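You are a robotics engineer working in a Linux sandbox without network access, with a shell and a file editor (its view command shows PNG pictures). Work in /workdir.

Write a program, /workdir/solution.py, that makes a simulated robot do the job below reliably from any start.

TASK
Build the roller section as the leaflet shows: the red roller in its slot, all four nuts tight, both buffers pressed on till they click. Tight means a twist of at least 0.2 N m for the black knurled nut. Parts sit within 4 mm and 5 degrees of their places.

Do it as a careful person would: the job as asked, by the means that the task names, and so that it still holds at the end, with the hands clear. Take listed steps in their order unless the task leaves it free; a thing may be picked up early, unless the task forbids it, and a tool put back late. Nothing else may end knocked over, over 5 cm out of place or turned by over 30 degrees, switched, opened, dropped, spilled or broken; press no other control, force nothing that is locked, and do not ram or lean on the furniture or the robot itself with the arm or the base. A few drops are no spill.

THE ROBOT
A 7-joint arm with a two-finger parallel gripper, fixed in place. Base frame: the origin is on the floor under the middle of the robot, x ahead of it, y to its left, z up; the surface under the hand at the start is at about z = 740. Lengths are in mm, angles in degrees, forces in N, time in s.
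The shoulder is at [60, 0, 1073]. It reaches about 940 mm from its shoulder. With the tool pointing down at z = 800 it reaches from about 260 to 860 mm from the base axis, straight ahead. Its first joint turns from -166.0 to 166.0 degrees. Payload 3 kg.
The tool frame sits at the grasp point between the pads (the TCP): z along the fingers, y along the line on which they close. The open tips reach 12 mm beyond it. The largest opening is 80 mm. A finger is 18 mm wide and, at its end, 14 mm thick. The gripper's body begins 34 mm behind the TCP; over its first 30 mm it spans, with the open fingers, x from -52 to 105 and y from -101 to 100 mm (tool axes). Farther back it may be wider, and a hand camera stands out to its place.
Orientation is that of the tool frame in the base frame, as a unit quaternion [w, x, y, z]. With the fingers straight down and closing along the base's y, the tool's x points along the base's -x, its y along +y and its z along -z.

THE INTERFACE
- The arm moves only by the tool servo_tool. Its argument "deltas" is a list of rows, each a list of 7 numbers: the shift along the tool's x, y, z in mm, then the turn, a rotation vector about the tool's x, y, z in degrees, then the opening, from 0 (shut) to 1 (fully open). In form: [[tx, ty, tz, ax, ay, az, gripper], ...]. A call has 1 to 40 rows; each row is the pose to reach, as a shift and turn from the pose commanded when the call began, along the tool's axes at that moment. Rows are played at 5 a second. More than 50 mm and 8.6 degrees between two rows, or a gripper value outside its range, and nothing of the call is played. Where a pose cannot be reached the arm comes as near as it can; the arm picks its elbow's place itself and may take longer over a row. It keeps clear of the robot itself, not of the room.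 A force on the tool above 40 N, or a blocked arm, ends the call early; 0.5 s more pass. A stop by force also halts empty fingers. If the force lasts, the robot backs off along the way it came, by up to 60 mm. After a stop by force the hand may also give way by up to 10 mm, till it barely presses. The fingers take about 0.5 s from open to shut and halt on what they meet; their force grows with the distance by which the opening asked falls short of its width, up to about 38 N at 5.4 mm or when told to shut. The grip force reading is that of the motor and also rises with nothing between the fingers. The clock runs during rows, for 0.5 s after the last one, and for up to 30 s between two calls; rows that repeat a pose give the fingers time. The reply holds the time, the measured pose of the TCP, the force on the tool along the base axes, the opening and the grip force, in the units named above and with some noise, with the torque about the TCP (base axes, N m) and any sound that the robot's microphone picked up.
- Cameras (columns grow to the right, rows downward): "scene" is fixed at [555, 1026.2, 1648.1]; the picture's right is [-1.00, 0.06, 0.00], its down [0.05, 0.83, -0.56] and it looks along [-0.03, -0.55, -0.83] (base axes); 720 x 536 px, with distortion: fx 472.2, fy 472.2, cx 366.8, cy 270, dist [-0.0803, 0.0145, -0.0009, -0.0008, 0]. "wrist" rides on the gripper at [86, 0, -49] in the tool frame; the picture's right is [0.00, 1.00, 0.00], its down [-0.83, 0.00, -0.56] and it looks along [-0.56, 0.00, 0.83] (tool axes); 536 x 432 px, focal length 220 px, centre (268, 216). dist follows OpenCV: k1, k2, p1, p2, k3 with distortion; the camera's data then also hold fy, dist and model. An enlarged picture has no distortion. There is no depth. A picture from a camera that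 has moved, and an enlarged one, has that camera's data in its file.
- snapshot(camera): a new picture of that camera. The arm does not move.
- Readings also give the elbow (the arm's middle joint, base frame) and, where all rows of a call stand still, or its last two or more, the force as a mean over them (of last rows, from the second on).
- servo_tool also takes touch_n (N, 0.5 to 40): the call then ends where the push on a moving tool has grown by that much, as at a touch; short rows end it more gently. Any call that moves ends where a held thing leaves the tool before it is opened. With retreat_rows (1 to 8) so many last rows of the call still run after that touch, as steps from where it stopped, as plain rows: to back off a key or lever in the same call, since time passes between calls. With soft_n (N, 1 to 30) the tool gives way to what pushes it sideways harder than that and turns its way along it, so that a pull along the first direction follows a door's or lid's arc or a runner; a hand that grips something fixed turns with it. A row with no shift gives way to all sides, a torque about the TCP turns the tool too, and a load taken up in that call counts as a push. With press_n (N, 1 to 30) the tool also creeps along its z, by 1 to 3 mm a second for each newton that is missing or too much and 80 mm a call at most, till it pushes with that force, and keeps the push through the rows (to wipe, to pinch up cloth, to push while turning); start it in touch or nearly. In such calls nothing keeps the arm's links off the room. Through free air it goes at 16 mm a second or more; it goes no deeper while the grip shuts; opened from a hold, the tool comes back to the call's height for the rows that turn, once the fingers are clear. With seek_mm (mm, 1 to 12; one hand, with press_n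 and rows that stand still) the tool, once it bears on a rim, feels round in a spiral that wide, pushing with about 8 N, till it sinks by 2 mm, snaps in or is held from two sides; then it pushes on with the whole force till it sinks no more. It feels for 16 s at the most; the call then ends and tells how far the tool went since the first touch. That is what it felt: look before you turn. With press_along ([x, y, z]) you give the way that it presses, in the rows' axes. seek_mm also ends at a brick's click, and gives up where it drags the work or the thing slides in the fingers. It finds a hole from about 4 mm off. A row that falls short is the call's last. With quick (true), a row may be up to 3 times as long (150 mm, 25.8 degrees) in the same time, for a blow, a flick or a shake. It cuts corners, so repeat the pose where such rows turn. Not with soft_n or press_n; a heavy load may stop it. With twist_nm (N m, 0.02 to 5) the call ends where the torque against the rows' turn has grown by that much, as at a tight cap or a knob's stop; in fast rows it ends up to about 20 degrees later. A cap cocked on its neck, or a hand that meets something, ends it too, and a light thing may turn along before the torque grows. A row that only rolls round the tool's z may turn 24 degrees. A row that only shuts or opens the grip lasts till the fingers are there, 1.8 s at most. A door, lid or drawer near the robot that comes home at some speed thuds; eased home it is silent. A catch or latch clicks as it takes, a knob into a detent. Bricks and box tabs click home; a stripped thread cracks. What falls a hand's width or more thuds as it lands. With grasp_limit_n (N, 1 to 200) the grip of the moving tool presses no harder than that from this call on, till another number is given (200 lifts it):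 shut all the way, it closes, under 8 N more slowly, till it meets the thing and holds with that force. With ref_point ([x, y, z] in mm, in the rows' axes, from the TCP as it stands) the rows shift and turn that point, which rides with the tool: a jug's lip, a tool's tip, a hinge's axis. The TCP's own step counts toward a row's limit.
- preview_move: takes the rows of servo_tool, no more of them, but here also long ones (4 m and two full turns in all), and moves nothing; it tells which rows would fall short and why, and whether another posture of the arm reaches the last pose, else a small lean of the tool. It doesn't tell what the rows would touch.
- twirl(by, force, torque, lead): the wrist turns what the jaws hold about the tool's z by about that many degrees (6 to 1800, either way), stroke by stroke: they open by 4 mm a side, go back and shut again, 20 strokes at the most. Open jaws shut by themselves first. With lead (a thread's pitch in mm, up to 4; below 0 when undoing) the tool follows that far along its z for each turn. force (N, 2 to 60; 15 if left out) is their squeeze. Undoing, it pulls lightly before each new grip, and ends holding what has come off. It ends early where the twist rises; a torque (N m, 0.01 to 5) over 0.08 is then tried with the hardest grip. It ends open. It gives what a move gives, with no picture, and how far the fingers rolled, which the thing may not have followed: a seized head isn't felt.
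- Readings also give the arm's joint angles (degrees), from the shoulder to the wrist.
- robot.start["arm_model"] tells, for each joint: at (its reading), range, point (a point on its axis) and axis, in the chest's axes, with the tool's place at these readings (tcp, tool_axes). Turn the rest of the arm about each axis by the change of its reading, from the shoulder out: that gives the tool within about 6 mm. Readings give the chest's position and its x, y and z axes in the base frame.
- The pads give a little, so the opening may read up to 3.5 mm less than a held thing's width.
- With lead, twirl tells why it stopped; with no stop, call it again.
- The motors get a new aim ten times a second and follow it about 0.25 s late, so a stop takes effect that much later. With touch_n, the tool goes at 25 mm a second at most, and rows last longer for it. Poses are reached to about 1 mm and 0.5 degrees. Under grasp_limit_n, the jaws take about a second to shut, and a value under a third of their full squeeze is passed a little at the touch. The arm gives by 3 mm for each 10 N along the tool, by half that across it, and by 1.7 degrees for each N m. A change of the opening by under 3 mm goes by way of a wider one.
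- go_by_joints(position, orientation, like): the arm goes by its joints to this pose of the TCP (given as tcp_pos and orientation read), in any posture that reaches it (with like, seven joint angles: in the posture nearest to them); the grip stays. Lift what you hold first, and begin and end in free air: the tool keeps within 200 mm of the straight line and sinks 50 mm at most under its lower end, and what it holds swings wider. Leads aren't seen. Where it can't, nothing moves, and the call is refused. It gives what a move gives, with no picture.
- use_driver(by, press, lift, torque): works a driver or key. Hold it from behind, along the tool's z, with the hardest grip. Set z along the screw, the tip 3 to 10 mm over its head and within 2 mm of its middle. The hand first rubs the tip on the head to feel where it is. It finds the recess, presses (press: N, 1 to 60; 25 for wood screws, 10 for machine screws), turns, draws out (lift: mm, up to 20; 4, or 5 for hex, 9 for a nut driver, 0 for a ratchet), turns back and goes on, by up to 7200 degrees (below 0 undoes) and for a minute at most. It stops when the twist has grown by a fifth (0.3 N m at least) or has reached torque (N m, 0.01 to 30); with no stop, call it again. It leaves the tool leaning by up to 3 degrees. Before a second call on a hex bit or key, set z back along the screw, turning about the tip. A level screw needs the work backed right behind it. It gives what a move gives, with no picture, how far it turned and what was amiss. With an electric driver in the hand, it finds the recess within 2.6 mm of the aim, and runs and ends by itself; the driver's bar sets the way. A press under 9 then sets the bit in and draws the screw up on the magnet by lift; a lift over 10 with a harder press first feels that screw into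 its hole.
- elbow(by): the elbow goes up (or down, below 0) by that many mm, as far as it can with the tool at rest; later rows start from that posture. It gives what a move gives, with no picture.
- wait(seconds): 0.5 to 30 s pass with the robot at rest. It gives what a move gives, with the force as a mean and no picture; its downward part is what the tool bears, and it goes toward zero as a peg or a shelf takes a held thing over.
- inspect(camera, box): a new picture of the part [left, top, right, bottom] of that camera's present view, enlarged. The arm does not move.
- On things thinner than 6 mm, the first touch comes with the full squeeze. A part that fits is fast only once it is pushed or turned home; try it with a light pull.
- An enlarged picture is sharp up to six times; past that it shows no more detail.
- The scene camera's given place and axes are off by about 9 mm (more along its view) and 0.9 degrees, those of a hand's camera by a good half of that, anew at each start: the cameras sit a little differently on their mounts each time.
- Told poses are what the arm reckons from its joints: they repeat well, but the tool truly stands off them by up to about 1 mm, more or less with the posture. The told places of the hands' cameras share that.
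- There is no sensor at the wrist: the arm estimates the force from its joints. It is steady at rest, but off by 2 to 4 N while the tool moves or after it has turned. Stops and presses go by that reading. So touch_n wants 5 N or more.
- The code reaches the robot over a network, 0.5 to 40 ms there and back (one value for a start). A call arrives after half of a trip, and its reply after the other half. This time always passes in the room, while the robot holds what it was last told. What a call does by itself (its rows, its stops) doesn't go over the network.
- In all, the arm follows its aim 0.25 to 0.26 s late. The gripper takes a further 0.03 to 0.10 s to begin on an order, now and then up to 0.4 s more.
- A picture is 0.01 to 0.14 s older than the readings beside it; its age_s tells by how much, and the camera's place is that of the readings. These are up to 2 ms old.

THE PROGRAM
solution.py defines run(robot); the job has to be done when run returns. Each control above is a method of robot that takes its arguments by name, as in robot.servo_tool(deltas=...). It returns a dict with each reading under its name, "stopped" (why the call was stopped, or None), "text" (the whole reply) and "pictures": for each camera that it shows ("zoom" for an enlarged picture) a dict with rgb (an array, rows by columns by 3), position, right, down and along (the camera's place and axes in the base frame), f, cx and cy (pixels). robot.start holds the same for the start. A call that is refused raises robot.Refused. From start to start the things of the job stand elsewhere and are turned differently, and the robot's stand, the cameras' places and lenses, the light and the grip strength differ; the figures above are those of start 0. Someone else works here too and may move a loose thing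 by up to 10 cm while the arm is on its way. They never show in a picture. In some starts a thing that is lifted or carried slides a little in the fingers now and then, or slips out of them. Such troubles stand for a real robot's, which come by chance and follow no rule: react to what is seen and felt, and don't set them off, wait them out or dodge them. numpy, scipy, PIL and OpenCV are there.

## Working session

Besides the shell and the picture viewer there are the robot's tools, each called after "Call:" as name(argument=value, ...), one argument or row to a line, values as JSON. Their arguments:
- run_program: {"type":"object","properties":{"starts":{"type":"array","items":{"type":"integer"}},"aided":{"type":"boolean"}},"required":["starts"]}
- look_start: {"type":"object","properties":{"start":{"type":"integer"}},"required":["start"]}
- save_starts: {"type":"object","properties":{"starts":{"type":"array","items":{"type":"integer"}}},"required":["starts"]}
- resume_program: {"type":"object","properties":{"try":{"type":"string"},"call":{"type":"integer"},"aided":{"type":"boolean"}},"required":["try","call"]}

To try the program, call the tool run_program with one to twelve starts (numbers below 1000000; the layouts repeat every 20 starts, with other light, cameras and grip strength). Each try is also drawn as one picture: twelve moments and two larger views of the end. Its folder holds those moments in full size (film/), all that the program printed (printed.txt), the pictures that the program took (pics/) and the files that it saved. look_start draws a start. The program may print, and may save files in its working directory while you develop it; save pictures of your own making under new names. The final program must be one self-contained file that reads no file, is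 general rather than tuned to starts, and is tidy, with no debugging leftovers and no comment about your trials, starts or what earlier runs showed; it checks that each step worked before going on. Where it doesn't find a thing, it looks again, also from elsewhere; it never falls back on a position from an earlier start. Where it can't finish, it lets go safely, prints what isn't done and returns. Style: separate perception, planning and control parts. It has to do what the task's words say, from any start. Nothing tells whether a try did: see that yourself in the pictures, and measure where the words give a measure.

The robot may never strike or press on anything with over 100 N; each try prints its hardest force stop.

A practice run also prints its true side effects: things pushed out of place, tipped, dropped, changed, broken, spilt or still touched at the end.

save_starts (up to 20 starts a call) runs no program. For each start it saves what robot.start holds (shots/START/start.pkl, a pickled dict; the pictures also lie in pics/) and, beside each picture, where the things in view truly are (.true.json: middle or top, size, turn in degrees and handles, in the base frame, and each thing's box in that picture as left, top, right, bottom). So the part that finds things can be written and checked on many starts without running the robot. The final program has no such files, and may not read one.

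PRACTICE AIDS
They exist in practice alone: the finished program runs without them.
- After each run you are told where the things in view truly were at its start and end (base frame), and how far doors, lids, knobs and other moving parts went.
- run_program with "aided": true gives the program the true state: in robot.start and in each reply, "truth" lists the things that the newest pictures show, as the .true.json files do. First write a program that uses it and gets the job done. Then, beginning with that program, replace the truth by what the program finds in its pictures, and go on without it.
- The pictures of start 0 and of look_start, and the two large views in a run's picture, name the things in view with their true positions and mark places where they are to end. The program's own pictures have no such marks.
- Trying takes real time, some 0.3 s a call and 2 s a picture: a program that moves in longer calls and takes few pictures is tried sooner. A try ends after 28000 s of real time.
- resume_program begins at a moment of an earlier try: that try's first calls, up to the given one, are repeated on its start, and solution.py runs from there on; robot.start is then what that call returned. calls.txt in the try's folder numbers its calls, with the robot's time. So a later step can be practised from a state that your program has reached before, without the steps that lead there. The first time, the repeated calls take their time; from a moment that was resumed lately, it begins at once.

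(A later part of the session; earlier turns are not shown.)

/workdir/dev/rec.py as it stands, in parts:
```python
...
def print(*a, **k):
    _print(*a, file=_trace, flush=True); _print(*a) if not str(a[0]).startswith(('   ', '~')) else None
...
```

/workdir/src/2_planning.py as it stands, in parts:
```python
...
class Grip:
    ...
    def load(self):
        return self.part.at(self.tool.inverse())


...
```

```bash
cd /workdir; cat dev/tr.sh; cat dev/wind.py; for s in 121 117 123; do python3 dev/wind.py runs/042_start$s; done 2>&1 | cut -c1-260
```

```text
#!/bin/bash
# dev/tr.sh run from-pattern lines
f=$(ls -d /workdir/runs/$1*|head -1)/trace.txt
sed -n "/$2/,\$p" $f | grep -v "== measure_grip" | grep -v "^~ find_parts" | sed -e "s/np.float64//g; s/array//g; s/'mean force: [^']*'//; s/\[\] *$//; s/{'touch_n': \([0-9]*\)}/T\1/; s/ q3=[-0-9]* q7=[-0-9]*//; s/\([0-9]\.[0-9][0-9]\)[0-9]*/\1/g; s/  */ /g" | cut -c1-${4:-190} | head -${3:-80}
import sys; from load import *
log=pickle.load(open(sys.argv[1]+'/log.pkl','rb'))
line=''; 
for i,(n,kw,r) in enumerate(log):
    if n!='servo_tool': continue
    if kw.get('grasp_limit_n')==30:
        if line: print(line)
        line=f"#{i} {r['tcp_pos']} gf{r['gripper_force']} w{r['gripper_width']}:"; on=True; m0=r['moment'][2]
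    elif line and 'twist_nm' in kw: line+=f" FULL w{r['gripper_width']} dM{r['moment'][2]-m0:.2f} {'STOP' if r['stopped'] else ''}"
    elif line and len(kw['deltas'])==1: line+=f" {r['gripper_width']}({r['moment'][2]:.2f})"
    elif line: print(line); line=''
#290 [750.5, -271.3, 819.3] gf29.7 w25.0: FULL w25.0 dM-0.36 
#293 [750.6, -271.5, 819.2] gf29.9 w25.3: FULL w25.3 dM-0.06 
#296 [750.6, -271.9, 818.0] gf30.0 w25.3: FULL w25.1 dM-0.64 
#299 [750.8, -272.0, 817.7] gf30.0 w25.3: FULL w25.0 dM-0.16 
#302 [750.3, -271.4, 817.0] gf29.5 w25.4: FULL w25.4 dM-0.13 
#305 [750.9, -271.8, 816.4] gf30.0 w25.0: FULL w25.0 dM-0.01 
#308 [750.6, -271.4, 815.7] gf30.0 w25.4: FULL w25.4 dM-0.45 
#311 [750.4, -271.0, 814.9] gf30.2 w25.0: FULL w25.0 dM-0.42 
#314 [750.1, -271.0, 814.5] gf30.1 w25.4: FULL w25.4 dM-0.36 
#317 [750.5, -271.5, 815.6] gf29.5 w24.8: FULL w24.8 dM-0.09 
#320 [750.6, -271.8, 812.0] gf30.2 w25.4: FULL w25.4 dM-0.18 
#323 [750.7, -271.7, 813.5] gf29.8 w25.1: FULL w25.0 dM-0.53 
#326 [750.0, -270.8, 811.7] gf29.8 w25.1: FULL w25.0 dM0.11 
#329 [750.5, -271.5, 812.2] gf30.1 w25.3: FULL w25.3 dM-0.23 
#332 [750.6, -271.7, 812.3] gf29.7 w25.0: 24.6(0.17) 24.6(0.26) 24.8(0.34) 25.0(0.31) 25.3(0.23)
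#340 [750.6, -271.6, 811.2] gf30.0 w25.1: 25.0(0.08) 25.0(0.21) 25.0(0.27) 25.1(0.37) 25.4(0.28) 25.4(0.23)
#349 [750.0, -270.8, 810.8] gf29.9 w25.3: 25.0(0.08) 25.0(0.09) 25.0(0.24) 25.1(0.28) 25.3(0.08) 25.4(0.04)
#384 [750.6, 101.0, 818.6] gf30.1 w25.3: FULL w25.3 dM-0.17 
#387 [751.1, 100.9, 818.8] gf30.0 w25.3: FULL w25.1 dM0.06 
#390 [751.3, 100.6, 818.7] gf30.4 w24.8: FULL w24.8 dM-0.19 
#393 [751.4, 100.8, 817.5] gf30.4 w25.4: FULL w25.4 dM-0.34 
#396 [751.5, 100.3, 816.8] gf29.8 w25.0: FULL w25.0 dM0.03 
#399 [750.9, 100.9, 816.3] gf30.1 w25.4: FULL w25.4 dM-0.33 
#402 [751.3, 100.7, 816.3] gf29.8 w24.8: FULL w25.0 dM-0.15 
#405 [751.0, 100.4, 815.7] gf29.9 w25.1: FULL w25.0 dM-0.12 
#408 [751.9, 100.3, 815.1] gf29.9 w25.3: FULL w25.3 dM-0.58 
#411 [751.4, 100.6, 813.4] gf30.5 w25.0: FULL w25.0 dM-0.05 
#414 [751.4, 100.3, 814.2] gf29.7 w25.3: FULL w25.3 dM-0.28 
#417 [750.9, 100.7, 812.8] gf29.8 w25.0: FULL w25.0 dM-0.41 
#420 [750.9, 100.3, 812.8] gf29.7 w25.3: FULL w25.3 dM0.24 
#423 [750.6, 100.7, 810.6] gf30.0 w25.0: FULL w25.4 dM-0.50 
#426 [750.6, 100.8, 811.3] gf30.4 w25.3: 25.1(-0.14) 25.0(-0.27) 25.0(0.11) 25.0(0.09) 25.1(0.18) 25.4(0.06) 25.4(0.04)
#436 [751.2, 100.4, 811.3] gf30.2 w25.4: 25.3(-0.13) 25.0(-0.29) 25.0(-0.14) 25.0(0.00) 25.1(0.10) 25.3(0.05) 25.4(0.07)
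#446 [751.1, 100.4, 811.6] gf30.1 w25.4: 25.3(-0.31) 25.0(-0.41) 25.0(-0.29) 25.0(-0.07) 25.1(-0.01) 25.3(-0.07) 25.4(-0.18)
#481 [660.2, -271.1, 818.9] gf29.9 w25.1: FULL w25.1 dM-0.34 
#484 [660.4, -271.1, 818.4] gf29.7 w25.3: FULL w25.3 dM-0.07 
#487 [660.5, -271.4, 818.0] gf30.1 w25.4: FULL w25.4 dM-0.48 
#490 [660.4, -271.5, 818.1] gf30.2 w24.8: FULL w24.8 dM-0.09 
#493 [660.8, -271.7, 817.3] gf30.4 w25.4: FULL w25.4 dM-0.48 
#496 [661.0, -272.3, 816.2] gf30.3 w25.0: FULL w25.0 dM-0.23 
#499 [660.4, -271.3, 815.2] gf30.0 w25.4: FULL w25.4 dM-0.29 
#502 [660.9, -272.2, 815.1] gf29.6 w25.3: FULL w25.0 dM-0.21 
#505 [660.8, -272.2, 815.3] gf29.6 w25.3: FULL w25.3 dM-0.60 
#508 [660.7, -271.9, 813.6] gf29.6 w25.3: FULL w25.1 dM-0.14 
#511 [660.4, -271.2, 812.8] gf30.1 w25.3: FULL w25.3 dM-0.35 
#514 [660.7, -271.5, 813.4] gf30.2 w25.3: FULL w25.1 dM-0.19 
#517 [660.2, -271.2, 812.3] gf29.6 w25.0: FULL w25.0 dM-0.28 
#520 [660.3, -271.1, 811.2] gf30.1 w25.4: FULL w25.4 dM-0.27 
#523 [660.3, -271.3, 811.1] gf30.0 w25.1: 25.3(0.26) 25.4(0.24) 25.4(0.13)
#529 [660.3, -271.3, 811.4] gf29.6 w25.1: 25.3(0.39) 25.4(0.30) 25.4(0.25)
#535 [660.2, -271.5, 811.4] gf30.3 w25.0: 25.1(0.23) 25.4(0.34) 25.4(0.18)
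#567 [661.3, 100.7, 818.7] gf29.9 w25.1: FULL w25.0 dM-0.19 
#570 [661.2, 100.7, 818.3] gf30.4 w25.4: FULL w25.4 dM-0.46 
#573 [661.0, 100.7, 818.8] gf29.7 w24.8: FULL w24.6 dM-0.34 
#576 [660.8, 100.9, 816.7] gf29.9 w25.4: FULL w25.4 dM-0.32 
#579 [661.1, 100.9, 816.4] gf30.0 w25.3: FULL w25.3 dM-0.03 
#582 [661.5, 100.6, 816.0] gf29.8 w25.1: FULL w25.1 dM-0.41 
#585 [661.5, 100.6, 815.9] gf30.3 w25.4: FULL w25.4 dM-0.30 
#588 [661.2, 100.6, 815.3] gf30.3 w25.0: FULL w25.0 dM-0.50 
#591 [661.1, 100.7, 814.1] gf30.0 w25.4: FULL w25.4 dM-0.38 
#594 [660.9, 101.0, 814.5] gf30.0 w25.0: FULL w25.0 dM-0.26 
#597 [660.9, 100.8, 813.8] gf30.2 w24.8: FULL w24.8 dM-0.47 
#600 [661.0, 100.8, 812.5] gf29.7 w25.4: FULL w25.4 dM-0.11 
#603 [661.4, 100.5, 812.1] gf29.9 w25.0: FULL w25.0 dM0.25 
#606 [661.4, 100.4, 810.8] gf29.2 w25.4: FULL w25.1 dM0.02 
#609 [660.8, 100.6, 811.2] gf29.5 w25.4: 25.4(0.15) 25.4(0.24) 25.3(0.03) 25.1(0.06) 25.0(0.13) 25.0(0.17) 25.1(0.39) 25.3(0.39) 25.4(0.17)
#621 [660.6, 100.7, 811.0] gf29.9 w25.4: 25.4(0.10) 25.4(0.18) 25.3(0.09) 25.1(0.06) 25.0(0.22) 25.0(0.39) 25.0(0.58) 25.3(0.43) 25.4(0.37)
#633 [660.4, 101.0, 811.1] gf30.0 w25.4: 25.4(0.33) 25.4(0.32) 25.4(0.21) 25.1(0.03) 25.0(0.10) 25.0(0.33) 25.0(0.51) 25.1(0.40) 25.4(0.42) 25.4(0.47)
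#293 [721.6, 339.2, 818.7] gf21.1 w25.2: FULL w25.2 dM0.18 
#296 [721.1, 339.4, 818.8] gf21.4 w25.5: FULL w25.5 dM0.36 
#299 [721.5, 339.1, 818.8] gf21.1 w24.9: FULL w24.9 dM-0.28 
#302 [721.5, 339.1, 817.4] gf20.8 w25.5: FULL w25.5 dM0.53 
#305 [721.4, 339.1, 816.5] gf21.2 w25.2: FULL w24.9 dM0.19 
#308 [721.3, 339.1, 816.0] gf20.5 w25.2: FULL w25.2 dM0.20 
#311 [721.1, 339.1, 815.5] gf21.1 w25.2: FULL w25.2 dM0.29 
#314 [721.2, 339.2, 815.0] gf21.3 w24.9: FULL w24.9 dM0.32 
#317 [721.0, 339.1, 814.7] gf20.8 w25.5: FULL w25.5 dM0.13 
#320 [720.7, 339.1, 813.6] gf21.0 w25.2: FULL w25.2 dM0.12 
#323 [721.9, 339.2, 813.6] gf21.1 w25.5: FULL w25.5 dM0.31 
#326 [720.4, 339.2, 812.8] gf21.3 w24.9: FULL w24.9 dM-0.05 
#329 [720.9, 339.3, 811.7] gf20.9 w25.5: FULL w25.5 dM0.41 
#332 [721.4, 339.1, 811.9] gf20.7 w24.9: FULL w24.9 dM0.44 
#335 [721.0, 339.1, 811.6] gf21.0 w25.5: 25.2(0.04) 25.2(0.08) 24.9(0.00) 24.9(0.12) 24.9(0.16) 24.9(0.22) 25.2(0.39) 25.2(0.26)
#346 [721.3, 339.1, 811.6] gf20.7 w25.5: 25.5(0.17) 25.2(0.16) 24.9(0.13) 24.9(-0.02) 24.9(0.15) 24.9(0.18) 25.2(0.09) 25.2(0.12)
#357 [721.4, 339.2, 811.2] gf21.5 w25.8: 25.8(-0.01) 25.5(0.04) 25.2(0.02) 25.2(0.13) 25.2(0.24) 25.2(0.31) 25.5(0.30) 25.5(0.25)
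#393 [458.7, 602.2, 819.1] gf21.3 w25.5: FULL w25.5 dM0.10 
#396 [458.2, 601.8, 818.8] gf21.0 w24.9: FULL w24.9 dM0.23 
#399 [458.3, 601.7, 817.0] gf21.0 w25.5: FULL w25.5 dM0.09 
#402 [457.9, 601.7, 818.0] gf21.2 w25.2: FULL w24.9 dM0.22 
#405 [457.7, 601.6, 817.7] gf20.9 w25.2: FULL w25.2 dM0.11 
#408 [457.9, 601.6, 815.8] gf21.0 w25.5: FULL w25.5 dM-0.02 
#411 [458.2, 601.9, 815.9] gf20.9 w24.9: FULL w24.9 dM0.30 
#414 [457.9, 601.9, 815.3] gf21.0 w25.5: FULL w25.5 dM0.26 
#417 [457.9, 601.8, 814.7] gf20.9 w24.9: FULL w24.9 dM0.10 
#420 [458.2, 601.9, 813.9] gf21.0 w25.2: FULL w25.2 dM-0.16 
#423 [458.0, 601.9, 813.8] gf20.9 w25.2: FULL w25.2 dM0.21 
#426 [458.1, 601.7, 812.7] gf20.4 w24.9: FULL w24.9 dM-0.10 
#429 [457.9, 601.8, 812.6] gf21.4 w25.5: FULL w24.9 dM0.50 
#432 [458.2, 601.7, 811.9] gf21.1 w25.5: FULL w25.5 dM0.38 
#435 [458.5, 601.8, 811.7] gf20.8 w24.9: 24.9(0.28) 24.9(0.35) 25.2(0.28) 25.2(0.36)
#442 [458.4, 601.7, 811.5] gf21.4 w25.2: 25.2(0.38) 25.2(0.28) 25.5(0.37) 25.2(0.37) 25.5(0.28) 25.5(0.25)
#451 [458.3, 601.7, 811.9] gf21.3 w24.9: 24.9(0.24) 24.9(0.38) 24.9(0.37) 25.2(0.30) 25.5(0.36)
#484 [658.3, 275.4, 819.2] gf21.1 w24.9: FULL w24.9 dM0.27 
#487 [657.9, 275.5, 819.2] gf21.1 w25.5: FULL w25.5 dM0.36 
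#490 [658.0, 275.6, 817.9] gf21.0 w24.9: FULL w24.9 dM-0.17 
#493 [657.6, 275.5, 817.5] gf20.9 w25.5: FULL w25.5 dM0.13 
#496 [657.7, 275.7, 817.0] gf20.3 w24.9: FULL w24.9 dM0.20 
#499 [657.8, 275.5, 816.6] gf21.3 w25.2: FULL w25.2 dM0.17 
#502 [657.1, 275.8, 815.7] gf20.6 w25.2: FULL w25.2 dM-0.01 
#505 [658.5, 275.5, 815.2] gf21.2 w24.9: FULL w24.9 dM0.05 
#508 [658.0, 275.6, 814.8] gf21.0 w25.5: FULL w25.5 dM0.25 
#511 [657.7, 275.6, 814.3] gf21.4 w24.9: FULL w24.9 dM0.15 
#514 [657.2, 275.7, 813.4] gf21.1 w25.5: FULL w25.5 dM-0.06 
#517 [657.9, 275.5, 812.6] gf21.1 w25.5: FULL w25.2 dM0.05 
#520 [658.5, 275.4, 811.4] gf20.8 w25.5: FULL w25.8 dM0.05 
#523 [658.1, 275.5, 812.2] gf21.0 w24.9: FULL w25.2 dM0.48 
#526 [658.2, 275.5, 812.3] gf21.1 w25.5: 25.2(0.14) 24.9(0.04) 24.9(0.05) 24.9(0.04) 24.9(0.12) 25.2(0.22) 25.2(0.16)
#536 [658.4, 275.5, 811.6] gf21.2 w25.5: 25.2(-0.06) 25.2(0.04) 24.9(0.16) 24.9(0.23) 24.9(0.34) 24.9(0.32) 25.2(0.21) 25.5(0.14)
#547 [657.7, 275.7, 811.0] gf21.0 w25.5: 25.5(-0.01) 25.5(-0.01) 25.2(0.08) 25.2(0.11) 25.2(0.27) 25.2(0.07) 25.2(0.30) 25.5(0.21) 25.5(0.07)
#586 [394.8, 538.2, 819.0] gf21.2 w25.5: FULL w25.5 dM-0.06 
#589 [394.7, 538.4, 818.6] gf21.6 w24.9: FULL w24.9 dM0.20 
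#592 [394.7, 538.3, 818.0] gf21.1 w25.2: FULL w25.2 dM0.00 
#595 [394.7, 538.2, 818.1] gf20.3 w25.2: FULL w25.2 dM-0.02 
#598 [394.5, 538.0, 817.3] gf20.5 w24.9: FULL w24.9 dM0.17 
#601 [395.0, 538.3, 816.5] gf20.6 w25.5: FULL w25.5 dM0.19 
#604 [393.9, 537.9, 815.3] gf21.0 w25.2: FULL w24.9 dM0.24 
#607 [394.1, 538.1, 816.0] gf20.8 w25.5: FULL w25.5 dM0.06 
#610 [394.6, 538.4, 814.4] gf20.7 w24.9: FULL w24.9 dM0.10 
#613 [394.8, 538.1, 814.2] gf20.8 w24.9: FULL w24.9 dM-0.22 
#616 [394.6, 538.3, 813.8] gf21.1 w25.5: FULL w25.5 dM0.13 
#619 [394.6, 538.2, 812.8] gf21.0 w24.9: FULL w24.9 dM0.27 
#622 [394.3, 538.2, 811.5] gf21.0 w25.5: FULL w25.2 dM0.22 
#625 [394.5, 538.2, 811.7] gf20.9 w25.2: FULL w25.5 dM0.22 
#628 [395.0, 538.5, 811.6] gf21.2 w25.2: 24.9(-0.06) 24.9(0.10) 24.9(0.17) 24.9(0.22) 25.2(0.16) 25.2(0.18)
#637 [394.8, 538.4, 811.1] gf20.8 w25.5: 25.2(0.05) 25.2(0.01) 25.2(0.23) 25.2(0.32) 25.5(0.28) 25.5(0.09)
#646 [394.6, 538.4, 811.3] gf20.8 w25.5: 25.2(0.09) 25.2(0.18) 25.2(0.21) 25.2(0.31) 25.5(0.26) 25.5(0.11)
#337 [721.9, 338.0, 819.7] gf28.8 w24.9: FULL w24.6 dM-0.22 
#340 [722.4, 338.0, 819.3] gf28.7 w25.2: FULL w25.2 dM0.07 
#343 [721.8, 338.1, 818.5] gf29.3 w24.6: FULL w24.6 dM-0.25 
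#346 [721.9, 338.0, 817.6] gf28.4 w25.2: FULL w25.2 dM0.11 
#349 [721.6, 338.2, 815.6] gf29.2 w25.2: FULL w25.2 dM-0.39 
#352 [721.7, 338.0, 815.9] gf29.6 w24.9: FULL w24.9 dM-0.03 
#355 [722.6, 338.2, 815.8] gf29.6 w25.2: FULL w25.2 dM0.24 
#358 [721.5, 338.0, 815.1] gf29.1 w24.9: FULL w24.9 dM-0.33 
#361 [721.9, 338.1, 815.1] gf29.5 w25.2: FULL w25.2 dM-0.08 
#364 [722.1, 338.2, 813.5] gf28.6 w24.6: FULL w24.6 dM-0.39 
#367 [721.7, 338.3, 813.4] gf29.6 w25.2: FULL w25.2 dM0.16 
#370 [722.1, 338.0, 812.3] gf28.8 w24.9: FULL w24.9 dM-0.20 
#373 [722.1, 338.2, 812.6] gf28.8 w24.9: FULL w24.9 dM0.10 
#376 [721.3, 338.3, 812.4] gf29.3 w24.9: FULL w24.9 dM0.28 
#379 [721.8, 338.0, 811.8] gf29.4 w25.2: 25.2(0.23) 24.9(0.12) 24.9(0.20) 24.9(0.07) 24.6(0.08) 24.9(0.14) 24.9(0.15)
#389 [721.9, 338.1, 811.1] gf28.7 w25.2: 25.2(-0.02) 25.2(0.03) 24.9(-0.06) 24.9(0.09) 24.6(0.02) 24.9(0.13) 24.9(0.22)
#399 [721.9, 338.1, 811.1] gf28.9 w25.2: 25.2(0.17) 25.2(0.07) 24.9(-0.01) 24.9(0.07) 24.6(0.14) 24.9(0.15) 24.9(0.39)
#433 [458.5, 601.1, 818.8] gf29.6 w24.9: FULL w24.9 dM-0.31 
#436 [459.4, 601.1, 818.8] gf29.1 w25.2: FULL w25.2 dM0.47 
#439 [458.9, 600.9, 817.6] gf28.4 w24.6: FULL w24.6 dM-0.43 
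#442 [459.0, 601.4, 816.9] gf29.1 w25.2: FULL w25.2 dM-0.03 
#445 [459.2, 601.3, 816.3] gf29.1 w24.9: FULL w24.9 dM-0.21 
#448 [458.5, 600.7, 816.5] gf29.7 w25.2: FULL w25.2 dM-0.26 
#451 [458.4, 600.7, 815.7] gf29.0 w25.2: FULL w25.2 dM-0.16 
#454 [459.0, 601.1, 814.8] gf29.7 w24.9: FULL w24.9 dM0.04 
#457 [459.0, 601.1, 814.7] gf28.9 w25.2: FULL w25.2 dM-0.35 
#460 [459.0, 601.3, 813.4] gf29.1 w24.6: FULL w24.6 dM0.35 
#463 [459.2, 601.1, 812.7] gf29.1 w25.2: FULL w25.2 dM-0.11 
#466 [458.8, 601.0, 812.2] gf28.8 w24.9: FULL w24.9 dM-0.09 
#469 [459.0, 601.1, 812.0] gf28.9 w24.9: FULL w25.2 dM0.17 
#472 [458.7, 601.0, 811.5] gf28.7 w24.9: FULL w24.9 dM-0.07 
#475 [458.9, 601.3, 810.6] gf28.6 w25.5: 25.5(0.15) 25.2(-0.15) 25.2(-0.14) 24.9(0.03) 24.9(0.23) 25.2(0.21) 25.2(0.18)
#485 [458.8, 601.1, 811.3] gf29.2 w25.2: 25.2(-0.11) 24.9(-0.09) 24.9(-0.26) 24.6(-0.06) 24.6(0.02) 24.9(0.13) 24.9(0.19)
#495 [458.6, 601.2, 811.4] gf29.3 w25.2: 25.2(-0.11) 25.2(-0.06) 24.9(-0.11) 24.9(-0.08) 24.6(-0.01) 24.9(0.03) 24.9(0.15)
#552 [658.3, 274.6, 819.5] gf29.4 w24.9: FULL w24.9 dM-0.03 
#555 [658.6, 274.6, 818.8] gf28.4 w24.9: FULL w24.9 dM-0.42 
#558 [658.1, 274.7, 817.9] gf29.2 w25.2: FULL w25.2 dM0.08 
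#561 [658.5, 274.4, 817.3] gf29.2 w24.6: FULL w24.6 dM-0.19 
#564 [658.1, 274.5, 817.2] gf29.1 w25.2: FULL w25.2 dM0.17 
#567 [658.3, 274.6, 816.4] gf28.8 w24.6: FULL w24.6 dM-0.26 
#570 [658.5, 274.5, 815.3] gf29.4 w25.2: FULL w25.2 dM0.02 
#573 [657.8, 274.5, 815.2] gf29.0 w24.9: FULL w24.9 dM0.10 
#576 [658.1, 274.5, 814.6] gf28.5 w25.2: FULL w25.2 dM-0.06 
#579 [658.1, 274.5, 814.2] gf28.6 w25.2: FULL w24.9 dM-0.23 
#582 [658.4, 274.4, 813.5] gf28.9 w24.9: FULL w24.9 dM-0.33 
#585 [658.0, 274.7, 812.9] gf28.5 w25.2: FULL w25.2 dM-0.19 
#588 [658.3, 274.4, 812.3] gf29.6 w24.6: FULL w24.6 dM0.13 
#591 [658.3, 274.6, 811.3] gf29.1 w25.2: FULL w24.9 dM0.13 
#594 [658.4, 274.6, 811.8] gf29.1 w24.9: 25.2(0.36) 25.2(0.40)
#599 [658.7, 274.4, 811.5] gf29.3 w24.9: 25.2(0.33) 25.2(0.31)
#604 [658.5, 274.4, 811.4] gf28.9 w24.9: 24.9(0.41) 25.2(0.25) 25.2(0.25)
#634 [395.4, 537.6, 819.1] gf28.9 w24.9: FULL w24.9 dM0.02 
#637 [395.4, 537.6, 818.1] gf29.4 w25.2: FULL w25.2 dM0.09 
#640 [395.3, 537.6, 818.0] gf29.1 w24.6: FULL w24.6 dM-0.37 
#643 [395.0, 537.4, 817.4] gf29.4 w25.2: FULL w25.2 dM-0.14 
#646 [395.2, 537.6, 816.9] gf28.5 w24.9: FULL w24.9 dM0.43 
#649 [395.2, 537.6, 815.7] gf28.9 w25.2: FULL w25.2 dM-0.32 
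#652 [395.2, 537.5, 815.3] gf29.1 w25.2: FULL w24.9 dM-0.22 
#655 [394.9, 537.4, 815.0] gf28.8 w24.9: FULL w24.9 dM-0.28 
#658 [394.9, 537.3, 814.4] gf29.2 w25.2: FULL w25.2 dM-0.08 
#661 [395.1, 537.4, 813.9] gf28.7 w24.6: FULL w24.6 dM0.27 
#664 [395.2, 537.4, 813.3] gf28.9 w25.2: FULL w25.2 dM-0.08 
#667 [394.8, 537.1, 812.3] gf29.0 w24.9: FULL w24.9 dM-0.29 
#670 [395.5, 537.5, 812.0] gf28.7 w25.2: FULL w25.2 dM0.06 
#673 [395.1, 537.4, 811.6] gf29.1 w24.9: FULL w24.9 dM0.23 
#676 [395.2, 537.4, 811.3] gf29.1 w25.2: 25.2(0.35) 25.2(0.15) 24.9(0.07) 24.9(0.13) 24.6(0.38) 24.9(0.36) 24.9(0.35)
#686 [394.8, 537.1, 810.8] gf28.8 w25.5: 25.5(0.18) 25.5(0.24) 25.2(0.08) 24.9(-0.07) 24.9(0.24) 24.9(0.39) 25.2(0.28) 25.2(0.17)
#697 [395.3, 537.5, 811.5] gf29.5 w25.2: 25.2(0.22) 25.2(-0.01) 24.9(0.18) 24.9(-0.09) 24.6(-0.02) 24.6(0.19) 24.9(0.20) 24.9(0.26)
```

```bash
cd /workdir; grep -n "pull_clear" runs/042_start113/trace.txt; awk '/== pull_clear/{f=1} f{print; n++} n>40{exit}' runs/042_start113/trace.txt | cut -c1-230
```

```text
235:~ == pull_clear  real 256
~ == pull_clear  real 256
~ plan_pick None (0.3s)
~ plan_pick None (0.2s)
~ plan_pick None (0.2s)
~ plan_pick None (0.2s)
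~ plan_pick None (0.2s)
~ plan_pick None (0.2s)
~ plan_pick None (0.2s)
~ plan_pick None (0.2s)
~ plan_pick tool [232.63 500.68 754.  ] yaw/lean (np.float64(312.5233627360809), array([ 0., -0.,  0.])) open 32.0 w 16 (0.0s)
~ plan_pull ('tool [217.73 516.92 758.96] yaw/lean (np.float64(312.52336273608086), array([-0.14, -0.13,  0.  ])) open 24.0 w 8', [array([217.73, 516.92, 760.96]), array([116.35, 627.47, 760.96]), array([116.35, 627.47, 794.96]), 
   #207 servo n=16  p=[217.4, 516.8, 829.1] F=[0.6, 0.2, 0.4] M=-0.05 w=80.0 q3=2 q7=-58 t=341.8 
   #208 servo n=6 {'touch_n': 10} p=[217.7, 516.2, 783.0] F=[0.7, -1.1, -0.1] M=0.0 w=23.8 q3=0 q7=-58 t=344.5 
~ last look [-0.11  0.06 -0.09]
   #210 servo n=10 {'touch_n': 7} p=[217.7, 516.6, 759.1] F=[0.0, 1.3, 0.0] M=0.0 w=23.8 q3=1 q7=-59 t=347.2 
   #211 servo n=3 {'grasp_limit_n': 200} p=[217.7, 516.6, 758.9] F=[0.4, 1.2, -0.2] M=0.01 w=8.0 q3=1 q7=-59 t=348.5 ['mean force: [0.21, 1.19, -0.11]']
   #212 servo n=2 {'touch_n': 15} p=[217.6, 516.6, 760.5] F=[-0.3, -0.4, -1.1] M=-0.15 w=8.0 q3=1 q7=-59 t=349.5 
   #213 servo n=34 {'touch_n': 15} p=[116.7, 627.1, 760.4] F=[0.2, -0.3, -0.4] M=-0.05 w=8.0 q3=1 q7=-46 t=356.8 
   #214 servo n=10 {'touch_n': 15} p=[115.8, 628.0, 794.8] F=[-1.2, 0.6, -1.7] M=-0.14 w=8.0 q3=2 q7=-46 t=359.4 
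   #215 servo n=8 {'touch_n': 15} p=[121.8, 632.1, 792.4] F=[1.1, -1.0, -0.6] M=0.48 w=8.0 q3=12 q7=-58 t=361.5 
   #216 servo n=3 {'grasp_limit_n': 200} p=[121.6, 631.9, 792.5] F=[1.0, -1.1, 0.6] M=0.16 w=32.0 q3=12 q7=-58 t=362.9 ['mean force: [0.82, -1.14, 0.4]']
   #217 servo n=7  p=[121.6, 631.7, 862.2] F=[0.1, -0.6, -0.4] M=-0.08 w=32.0 q3=12 q7=-57 t=364.8 
~ == survey  real 273
   #218 servo n=12  p=[258.9, 573.7, 1080.1] F=[0.3, -0.3, 0.0] M=0.25 w=32.0 q3=12 q7=-82 t=367.8 
   #219 servo n=11  p=[566.1, 444.2, 1080.2] F=[1.2, 1.2, -0.1] M=0.12 w=32.0 q3=7 q7=-153 t=370.6 
   #221 servo n=10  p=[755.3, 269.0, 1080.3] F=[1.3, -0.7, 0.2] M=0.48 w=32.0 q3=1 q7=-155 t=373.2 
   #223 servo n=17  p=[315.7, 610.3, 1079.4] F=[0.7, -0.5, 0.2] M=0.26 w=32.0 q3=19 q7=-151 t=377.2 
~ find_leaflet (array([386.36, 293.5 , 740.52]), np.float64(135.6296665384902)) (5.3s)
~ find_parts  (0.0s)
~ find_parts  (0.0s)
~ find_parts 
~     keeper bar [239.13 487.2  744.31] x[ 0.64 -0.77 -0.  ] z[-0.03 -0.02  1.  ] seen 0.98 (7.9s)
~ find_parts 
~     nut [283.62 671.1  753.16] x[-0.7   0.7  -0.13] z[-0.14  0.04  0.99] seen 1.00
~     nut [339.67 627.71 752.9 ] x[-0.7   0.7  -0.11] z[-0.09  0.07  0.99] seen 1.00
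~     nut [379.23 652.96 753.07] x[-0.7   0.7  -0.14] z[-0.08  0.12  0.99] seen 0.99
~     nut [341.01 692.11 752.8 ] x[-0.7   0.7  -0.11] z[-0.08  0.07  0.99] seen 0.98 (7.8s)
~ find_parts 
~     buffer [302.36 747.63 767.16] x[-0.71  0.71  0.01] z[ 0.   -0.01  1.  ] seen 1.00
~     buffer [245.61 712.16 767.17] x[-0.71  0.71  0.03] z[ 0.03 -0.01  1.  ] seen 0.99 (5.2s)
~ state 225
```

```bash
cd /workdir; grep -n "find_leaflet" runs/042_start113/trace.txt; python3 - <<'E'
import pickle,numpy as np
log=pickle.load(open('runs/042_start113/log.pkl','rb'))
for i,(n,kw,r) in enumerate(log):
    if 'force' in r and (np.linalg.norm(r['force'])>4.5 or r['stopped'] or 'heard' in r['text']): print(i,n,r['tcp_pos'],r['force'],r['stopped'],[l for l in r['text'].split('\n') if 'heard' in l])
E
```

```text
8:~ find_leaflet (array([387.97, 298.97, 741.24]), np.float64(135.57230343719093)) (7.1s)
262:~ find_leaflet (array([386.36, 293.5 , 740.52]), np.float64(135.6296665384902)) (5.3s)
3 servo_tool [485.0, 464.6, 1084.2] [0.5, -4.5, -3.6] None []
4 servo_tool [555.2, 450.5, 1079.7] [1.9, -4.7, -3.6] None []
6 servo_tool [752.0, 278.9, 1079.7] [0.0, -3.0, -4.2] None []
8 servo_tool [307.4, 616.8, 1079.6] [3.2, -4.0, -3.0] None []
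10 servo_tool [434.8, 529.7, 1001.3] [1.2, -3.1, -3.1] None []
12 servo_tool [644.5, 352.2, 925.4] [1.9, -3.1, -3.2] None []
22 servo_tool [431.3, 562.5, 924.3] [2.2, -2.7, -4.1] None []
25 servo_tool [566.0, 444.1, 1079.9] [1.0, -3.4, -4.6] None []
30 servo_tool [787.2, 257.4, 886.2] [2.2, -2.1, -3.4] None []
32 servo_tool [772.0, 209.8, 885.8] [1.3, -2.8, -3.6] None []
34 servo_tool [778.5, 218.3, 859.7] [1.7, -3.1, -3.3] None []
59 servo_tool [646.0, 137.2, 814.6] [1.5, 0.7, -4.6] None []
120 servo_tool [694.3, 89.0, 813.9] [1.0, 0.0, -4.4] None []
135 servo_tool [603.1, 392.0, 810.4] [4.9, 1.3, -0.7] None []
141 servo_tool [512.5, 482.3, 810.0] [3.7, 2.7, -0.4] None []
144 servo_tool [467.2, 527.3, 811.0] [4.6, 3.5, -0.7] None []
161 servo_tool [395.6, 431.2, 838.6] [-1.6, 2.2, -4.1] None []
279 servo_tool [720.7, 339.9, 821.7] [1.2, 0.2, 0.6] stopped in row 11: the force on the tool changed by as much as was asked; the commanded pose now lies on the row's line, as far along as the tool got []
287 servo_tool [722.1, 338.7, 819.1] [0.0, 7.5, 2.9] None []
290 servo_tool [722.0, 338.4, 817.9] [0.4, 7.0, 1.6] None []
293 servo_tool [721.9, 338.5, 817.3] [-1.3, 7.3, 2.7] None []
295 servo_tool [721.3, 338.5, 816.6] [1.9, 4.5, 0.3] None []
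296 servo_tool [722.8, 338.5, 816.1] [4.0, 9.2, 3.6] None []
299 servo_tool [722.1, 338.6, 816.4] [1.1, 5.9, 4.4] None []
302 servo_tool [721.8, 338.4, 815.4] [1.1, 7.5, 2.8] None []
305 servo_tool [722.4, 338.6, 815.1] [-0.8, 4.6, 3.2] None []
308 servo_tool [721.7, 338.7, 814.6] [-2.7, 7.0, 3.5] None []
311 servo_tool [721.6, 338.5, 813.5] [0.4, 6.7, 3.8] None []
314 servo_tool [722.2, 338.5, 813.2] [-0.6, 6.6, 3.9] None []
317 servo_tool [722.0, 338.6, 813.0] [0.6, 8.7, 3.5] None []
320 servo_tool [721.8, 338.6, 812.0] [2.1, 6.9, 3.0] None []
323 servo_tool [721.8, 338.2, 811.7] [2.9, 9.7, 3.9] None []
338 servo_tool [722.1, 338.3, 811.7] [2.6, 3.7, -1.0] None []
344 servo_tool [722.5, 337.8, 811.7] [2.6, 4.5, 0.5] None []
373 servo_tool [459.3, 602.0, 818.0] [-1.9, 4.9, 1.0] None []
376 servo_tool [459.1, 601.8, 818.0] [0.6, 6.2, 2.3] None []
379 servo_tool [459.1, 601.8, 817.4] [0.5, 8.3, 1.6] None []
382 servo_tool [459.6, 602.1, 816.5] [2.7, 9.2, 2.2] None []
385 servo_tool [459.5, 602.1, 816.3] [-4.0, 9.2, 1.4] None []
387 servo_tool [458.6, 601.4, 816.9] [-4.0, 3.5, 1.5] None []
388 servo_tool [458.9, 601.7, 816.4] [-3.5, 5.2, 2.3] None []
391 servo_tool [458.7, 601.4, 815.1] [-2.5, 1.1, 5.6] None []
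394 servo_tool [459.0, 601.7, 814.5] [0.8, 6.7, 3.2] None []
397 servo_tool [459.5, 602.3, 813.0] [1.5, 8.7, 1.6] None []
400 servo_tool [459.8, 602.2, 812.7] [1.2, 7.2, 1.5] None []
403 servo_tool [459.2, 601.9, 813.5] [-1.4, 5.7, 3.9] None []
405 servo_tool [458.6, 601.4, 813.5] [-3.4, -1.3, 3.6] None []
406 servo_tool [459.2, 602.0, 812.7] [-1.7, 6.1, 2.7] None []
409 servo_tool [458.3, 600.7, 811.8] [-0.8, 8.5, 0.9] None []
411 servo_tool [458.3, 601.0, 811.6] [-0.8, 4.6, -1.5] None []
412 servo_tool [458.5, 600.9, 811.8] [-3.6, 5.1, 4.3] None []
419 servo_tool [458.9, 601.6, 811.0] [2.6, 4.4, 1.5] None []
425 servo_tool [457.5, 601.3, 811.0] [0.0, 5.1, 0.3] None []
426 servo_tool [458.6, 601.8, 811.2] [0.2, 6.0, 0.4] None []
453 servo_tool [658.5, 274.6, 820.1] [0.6, -1.4, -0.4] stopped in row 11: the force on the tool changed by as much as was asked; the commanded pose now lies on the row's line, as far along as the tool got []
461 servo_tool [658.5, 274.9, 818.6] [-1.9, 8.3, 3.5] None []
463 servo_tool [658.7, 274.9, 818.7] [2.9, 4.1, 0.4] None []
464 servo_tool [657.7, 274.9, 818.2] [-0.9, 7.4, 5.9] None []
467 servo_tool [658.4, 274.9, 816.4] [-4.0, 5.9, 3.6] None []
470 servo_tool [658.9, 275.1, 817.1] [-1.8, 6.6, 1.7] None []
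473 servo_tool [657.3, 274.8, 817.1] [-3.0, 0.9, 6.8] None []
476 servo_tool [658.1, 275.1, 815.2] [-0.2, 6.5, 4.7] None []
479 servo_tool [658.1, 275.0, 815.4] [-0.6, 5.1, 4.4] None []
482 servo_tool [659.1, 275.0, 814.1] [1.9, 6.5, 3.0] None []
485 servo_tool [658.3, 275.0, 813.9] [-0.6, 6.1, 3.9] None []
488 servo_tool [658.8, 275.0, 813.4] [-0.6, 6.5, 3.2] None []
491 servo_tool [658.5, 275.0, 812.8] [0.1, 8.4, 2.6] None []
494 servo_tool [658.6, 275.1, 812.4] [0.3, 7.8, 1.8] None []
497 servo_tool [657.4, 274.8, 811.6] [-0.9, 8.0, 2.9] None []
500 servo_tool [657.7, 274.9, 811.9] [-3.0, 5.0, 1.6] None []
502 servo_tool [658.2, 274.8, 811.6] [2.6, 3.8, -0.5] None []
503 servo_tool [658.0, 274.8, 811.8] [2.9, 5.3, -1.2] None []
504 servo_tool [657.6, 274.8, 811.7] [0.6, 4.8, -0.8] None []
505 servo_tool [657.6, 274.9, 811.7] [0.9, 4.7, -1.1] None []
506 servo_tool [657.8, 274.8, 811.7] [0.2, 4.3, -1.4] None []
507 servo_tool [658.0, 274.8, 811.8] [2.1, 4.2, -1.1] None []
508 servo_tool [657.9, 274.9, 811.7] [0.7, 4.6, -1.0] None []
509 servo_tool [658.1, 274.8, 811.8] [3.1, 5.0, -0.6] None []
511 servo_tool [658.3, 275.1, 812.0] [1.0, 4.8, -0.8] None []
512 servo_tool [658.7, 273.8, 811.7] [2.7, 5.5, -0.8] None []
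514 servo_tool [658.5, 274.9, 811.4] [4.6, 3.7, -2.1] None []
515 servo_tool [657.9, 275.0, 811.6] [4.2, 3.8, -2.0] None []
519 servo_tool [657.4, 275.2, 811.5] [2.3, 3.7, -1.2] None []
521 servo_tool [657.1, 275.5, 811.5] [1.1, 6.0, -1.5] None []
522 servo_tool [657.6, 275.3, 811.6] [0.3, 5.1, -1.2] None []
523 servo_tool [657.3, 275.5, 811.6] [1.1, 6.5, -1.0] None []
524 servo_tool [658.5, 274.4, 811.7] [5.0, 6.5, -1.4] None []
526 servo_tool [659.0, 274.9, 811.7] [4.4, 4.4, -1.8] None []
527 servo_tool [658.5, 274.9, 811.7] [4.0, 5.0, -2.2] None []
529 servo_tool [657.8, 275.0, 811.6] [2.4, 4.5, -1.3] None []
531 servo_tool [658.2, 274.9, 811.6] [3.2, 4.0, -1.6] None []
534 servo_tool [658.3, 275.0, 811.9] [2.6, 4.9, -1.0] None []
535 servo_tool [657.9, 275.3, 811.9] [2.6, 5.9, -1.1] None []
536 servo_tool [658.8, 273.7, 812.0] [4.8, 3.6, -1.7] None []
555 servo_tool [395.6, 537.5, 821.3] [-0.2, 2.0, -0.1] stopped in row 11: the force on the tool changed by as much as was asked; the commanded pose now lies on the row's line, as far along as the tool got []
564 servo_tool [396.0, 538.4, 818.5] [-2.5, 8.0, 0.9] None []
567 servo_tool [395.9, 538.4, 817.9] [2.8, 5.7, 2.3] None []
569 servo_tool [394.6, 537.5, 818.2] [-3.4, -2.6, 3.5] None []
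570 servo_tool [395.9, 538.5, 817.7] [0.1, 8.6, 1.8] None []
573 servo_tool [395.6, 538.5, 816.1] [0.9, 6.1, 3.7] None []
578 servo_tool [395.4, 537.9, 816.4] [1.0, 3.6, 3.3] None []
579 servo_tool [395.3, 537.8, 815.9] [1.3, 5.7, 1.2] None []
582 servo_tool [395.3, 538.1, 815.1] [-0.3, 7.2, 2.9] None []
585 servo_tool [395.8, 538.4, 814.0] [-0.9, 9.6, 2.9] None []
588 servo_tool [395.5, 538.2, 813.9] [-1.2, 6.1, 2.1] None []
591 servo_tool [395.4, 538.0, 813.3] [-0.7, 6.3, 1.9] None []
594 servo_tool [395.8, 538.0, 812.9] [-0.9, 5.5, 2.7] None []
597 servo_tool [395.8, 538.3, 812.1] [-0.4, 11.2, 2.2] None []
600 servo_tool [395.3, 538.1, 811.9] [-1.9, 7.5, 2.7] None []
603 servo_tool [394.4, 537.1, 811.6] [-3.3, 3.9, 4.9] None []
609 servo_tool [393.8, 537.6, 811.6] [-3.4, 3.0, 0.1] None []
611 servo_tool [394.0, 537.8, 811.7] [-3.2, 3.5, 0.6] None []
612 servo_tool [393.8, 537.9, 811.7] [-4.9, 3.7, 0.9] None []
614 servo_tool [394.1, 538.1, 811.8] [-2.6, 3.6, 1.0] None []
615 servo_tool [394.5, 538.2, 811.8] [-3.3, 2.4, 2.1] None []
621 servo_tool [393.8, 538.3, 811.2] [-1.0, 6.1, 0.7] None []
623 servo_tool [394.2, 537.5, 810.7] [0.4, 4.9, 0.4] None []
625 servo_tool [393.6, 537.2, 811.0] [-2.8, 3.7, 0.7] None []
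626 servo_tool [393.5, 537.2, 811.1] [-2.6, 3.7, 0.6] None []
627 servo_tool [393.5, 537.3, 811.2] [-2.7, 3.8, 0.3] None []
632 servo_tool [394.3, 538.0, 811.1] [-0.5, 4.9, 0.7] None []
633 servo_tool [394.0, 538.1, 811.5] [-2.6, 4.9, 0.6] None []
660 servo_tool [420.9, 601.8, 842.5] [-1.3, -3.0, 8.5] None ['heard: snap']
686 servo_tool [394.4, 574.7, 842.3] [-1.2, -2.9, 7.6] None ['heard: snap']
```

View /workdir/runs/042_start113/film.png

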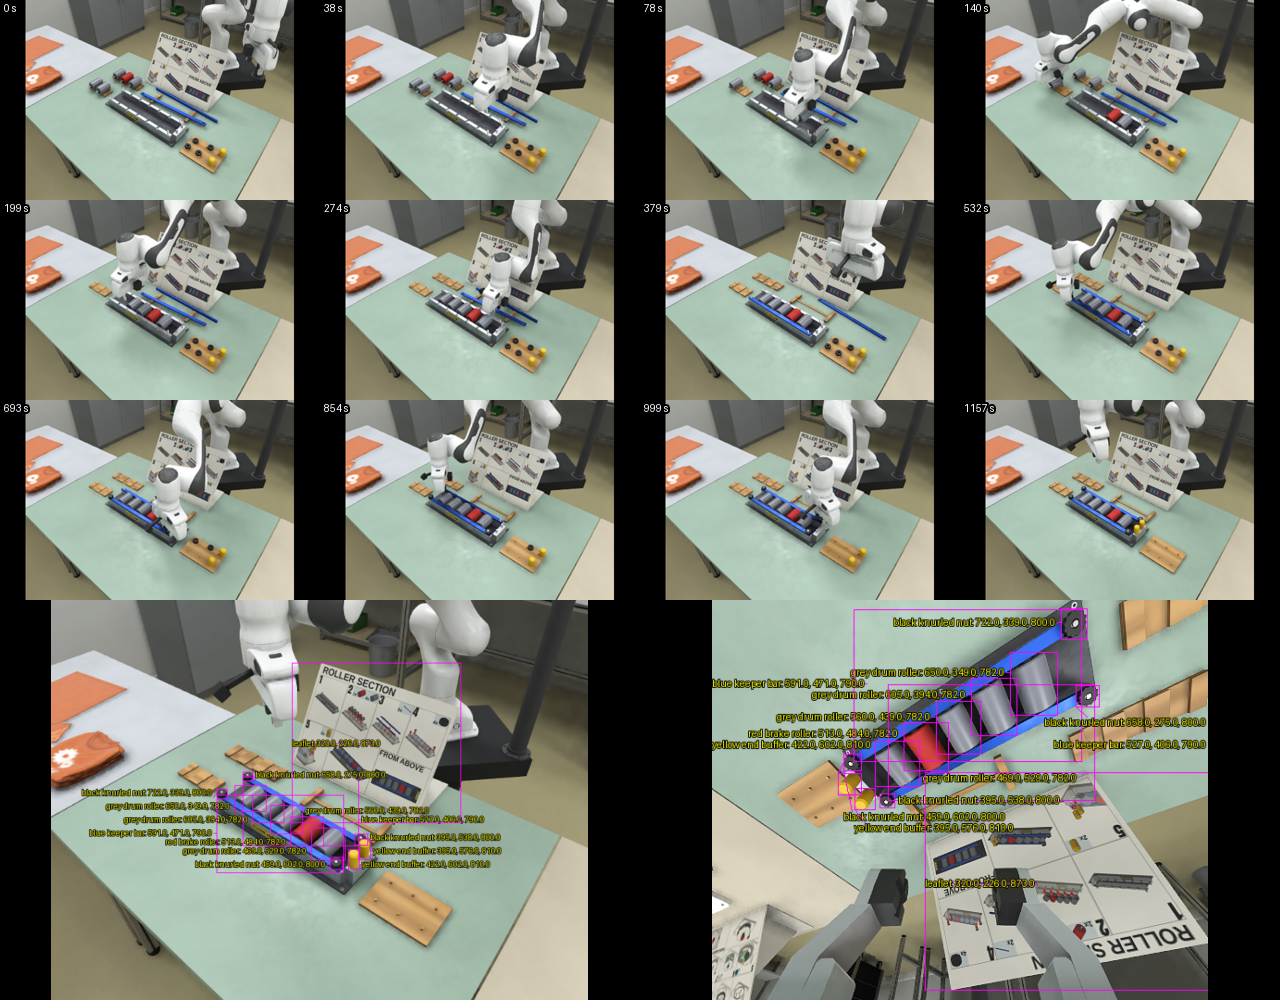

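```bash
cd /workdir; ls runs/042_start113/film; python3 - <<'E'
import cv2,glob,numpy as np
fs=sorted(glob.glob('runs/042_start113/film/*.png'))
ims=[cv2.imread(f) for f in fs]
print(ims[0].shape)
ref=cv2.cvtColor(ims[0],cv2.COLOR_BGR2GRAY).astype(np.float32)
# patch on leaflet lower right
for f,im in zip(fs,ims):
    if im.shape!=ims[0].shape: continue
    g=cv2.cvtColor(im,cv2.COLOR_BGR2GRAY).astype(np.float32)
    H,W=g.shape
    out=[]
    for (x0,y0,x1,y1) in ((0.66,0.40,0.76,0.56),(0.49,0.2,0.58,0.38)):
        x0,x1=int(x0*W),int(x1*W);y0,y1=int(y0*H),int(y1*H)
        s,r=cv2.phaseCorrelate(ref[y0:y1,x0:x1],g[y0:y1,x0:x1]); out.append((round(s[0],1),round(s[1],1),round(r,2)))
    print(f,out)
E
```

```text
00_0s.png
01_38s.png
02_78s.png
03_140s.png
04_199s.png
05_274s.png
06_379s.png
07_532s.png
08_693s.png
09_854s.png
10_999s.png
11_1157s.png
(400, 640, 3)
runs/042_start113/film/00_0s.png [(0.0, 0.0, 1.0), (0.0, 0.0, 1.0)]
runs/042_start113/film/01_38s.png [(0.1, -0.1, 0.96), (0.2, 0.6, 0.23)]
runs/042_start113/film/02_78s.png [(0.1, -0.1, 0.97), (1.0, -1.1, 0.16)]
runs/042_start113/film/03_140s.png [(0.0, -0.1, 0.98), (0.0, 0.0, 0.95)]
runs/042_start113/film/04_199s.png [(0.0, -0.1, 0.98), (-0.2, -0.2, 0.41)]
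runs/042_start113/film/05_274s.png [(0.1, -0.1, 0.83), (0.1, -0.1, 0.61)]
runs/042_start113/film/06_379s.png [(0.5, -0.5, 0.84), (0.8, -0.6, 0.95)]
runs/042_start113/film/07_532s.png [(0.5, -0.6, 0.9), (0.7, -0.5, 0.94)]
runs/042_start113/film/08_693s.png [(0.6, -0.7, 0.9), (0.5, -0.3, 0.57)]
runs/042_start113/film/09_854s.png [(0.5, -0.6, 0.89), (0.7, -0.5, 0.97)]
runs/042_start113/film/10_999s.png [(0.6, -0.5, 0.82), (0.7, -0.5, 0.69)]
runs/042_start113/film/11_1157s.png [(0.5, -0.7, 0.89), (0.9, -0.6, 0.95)]
```

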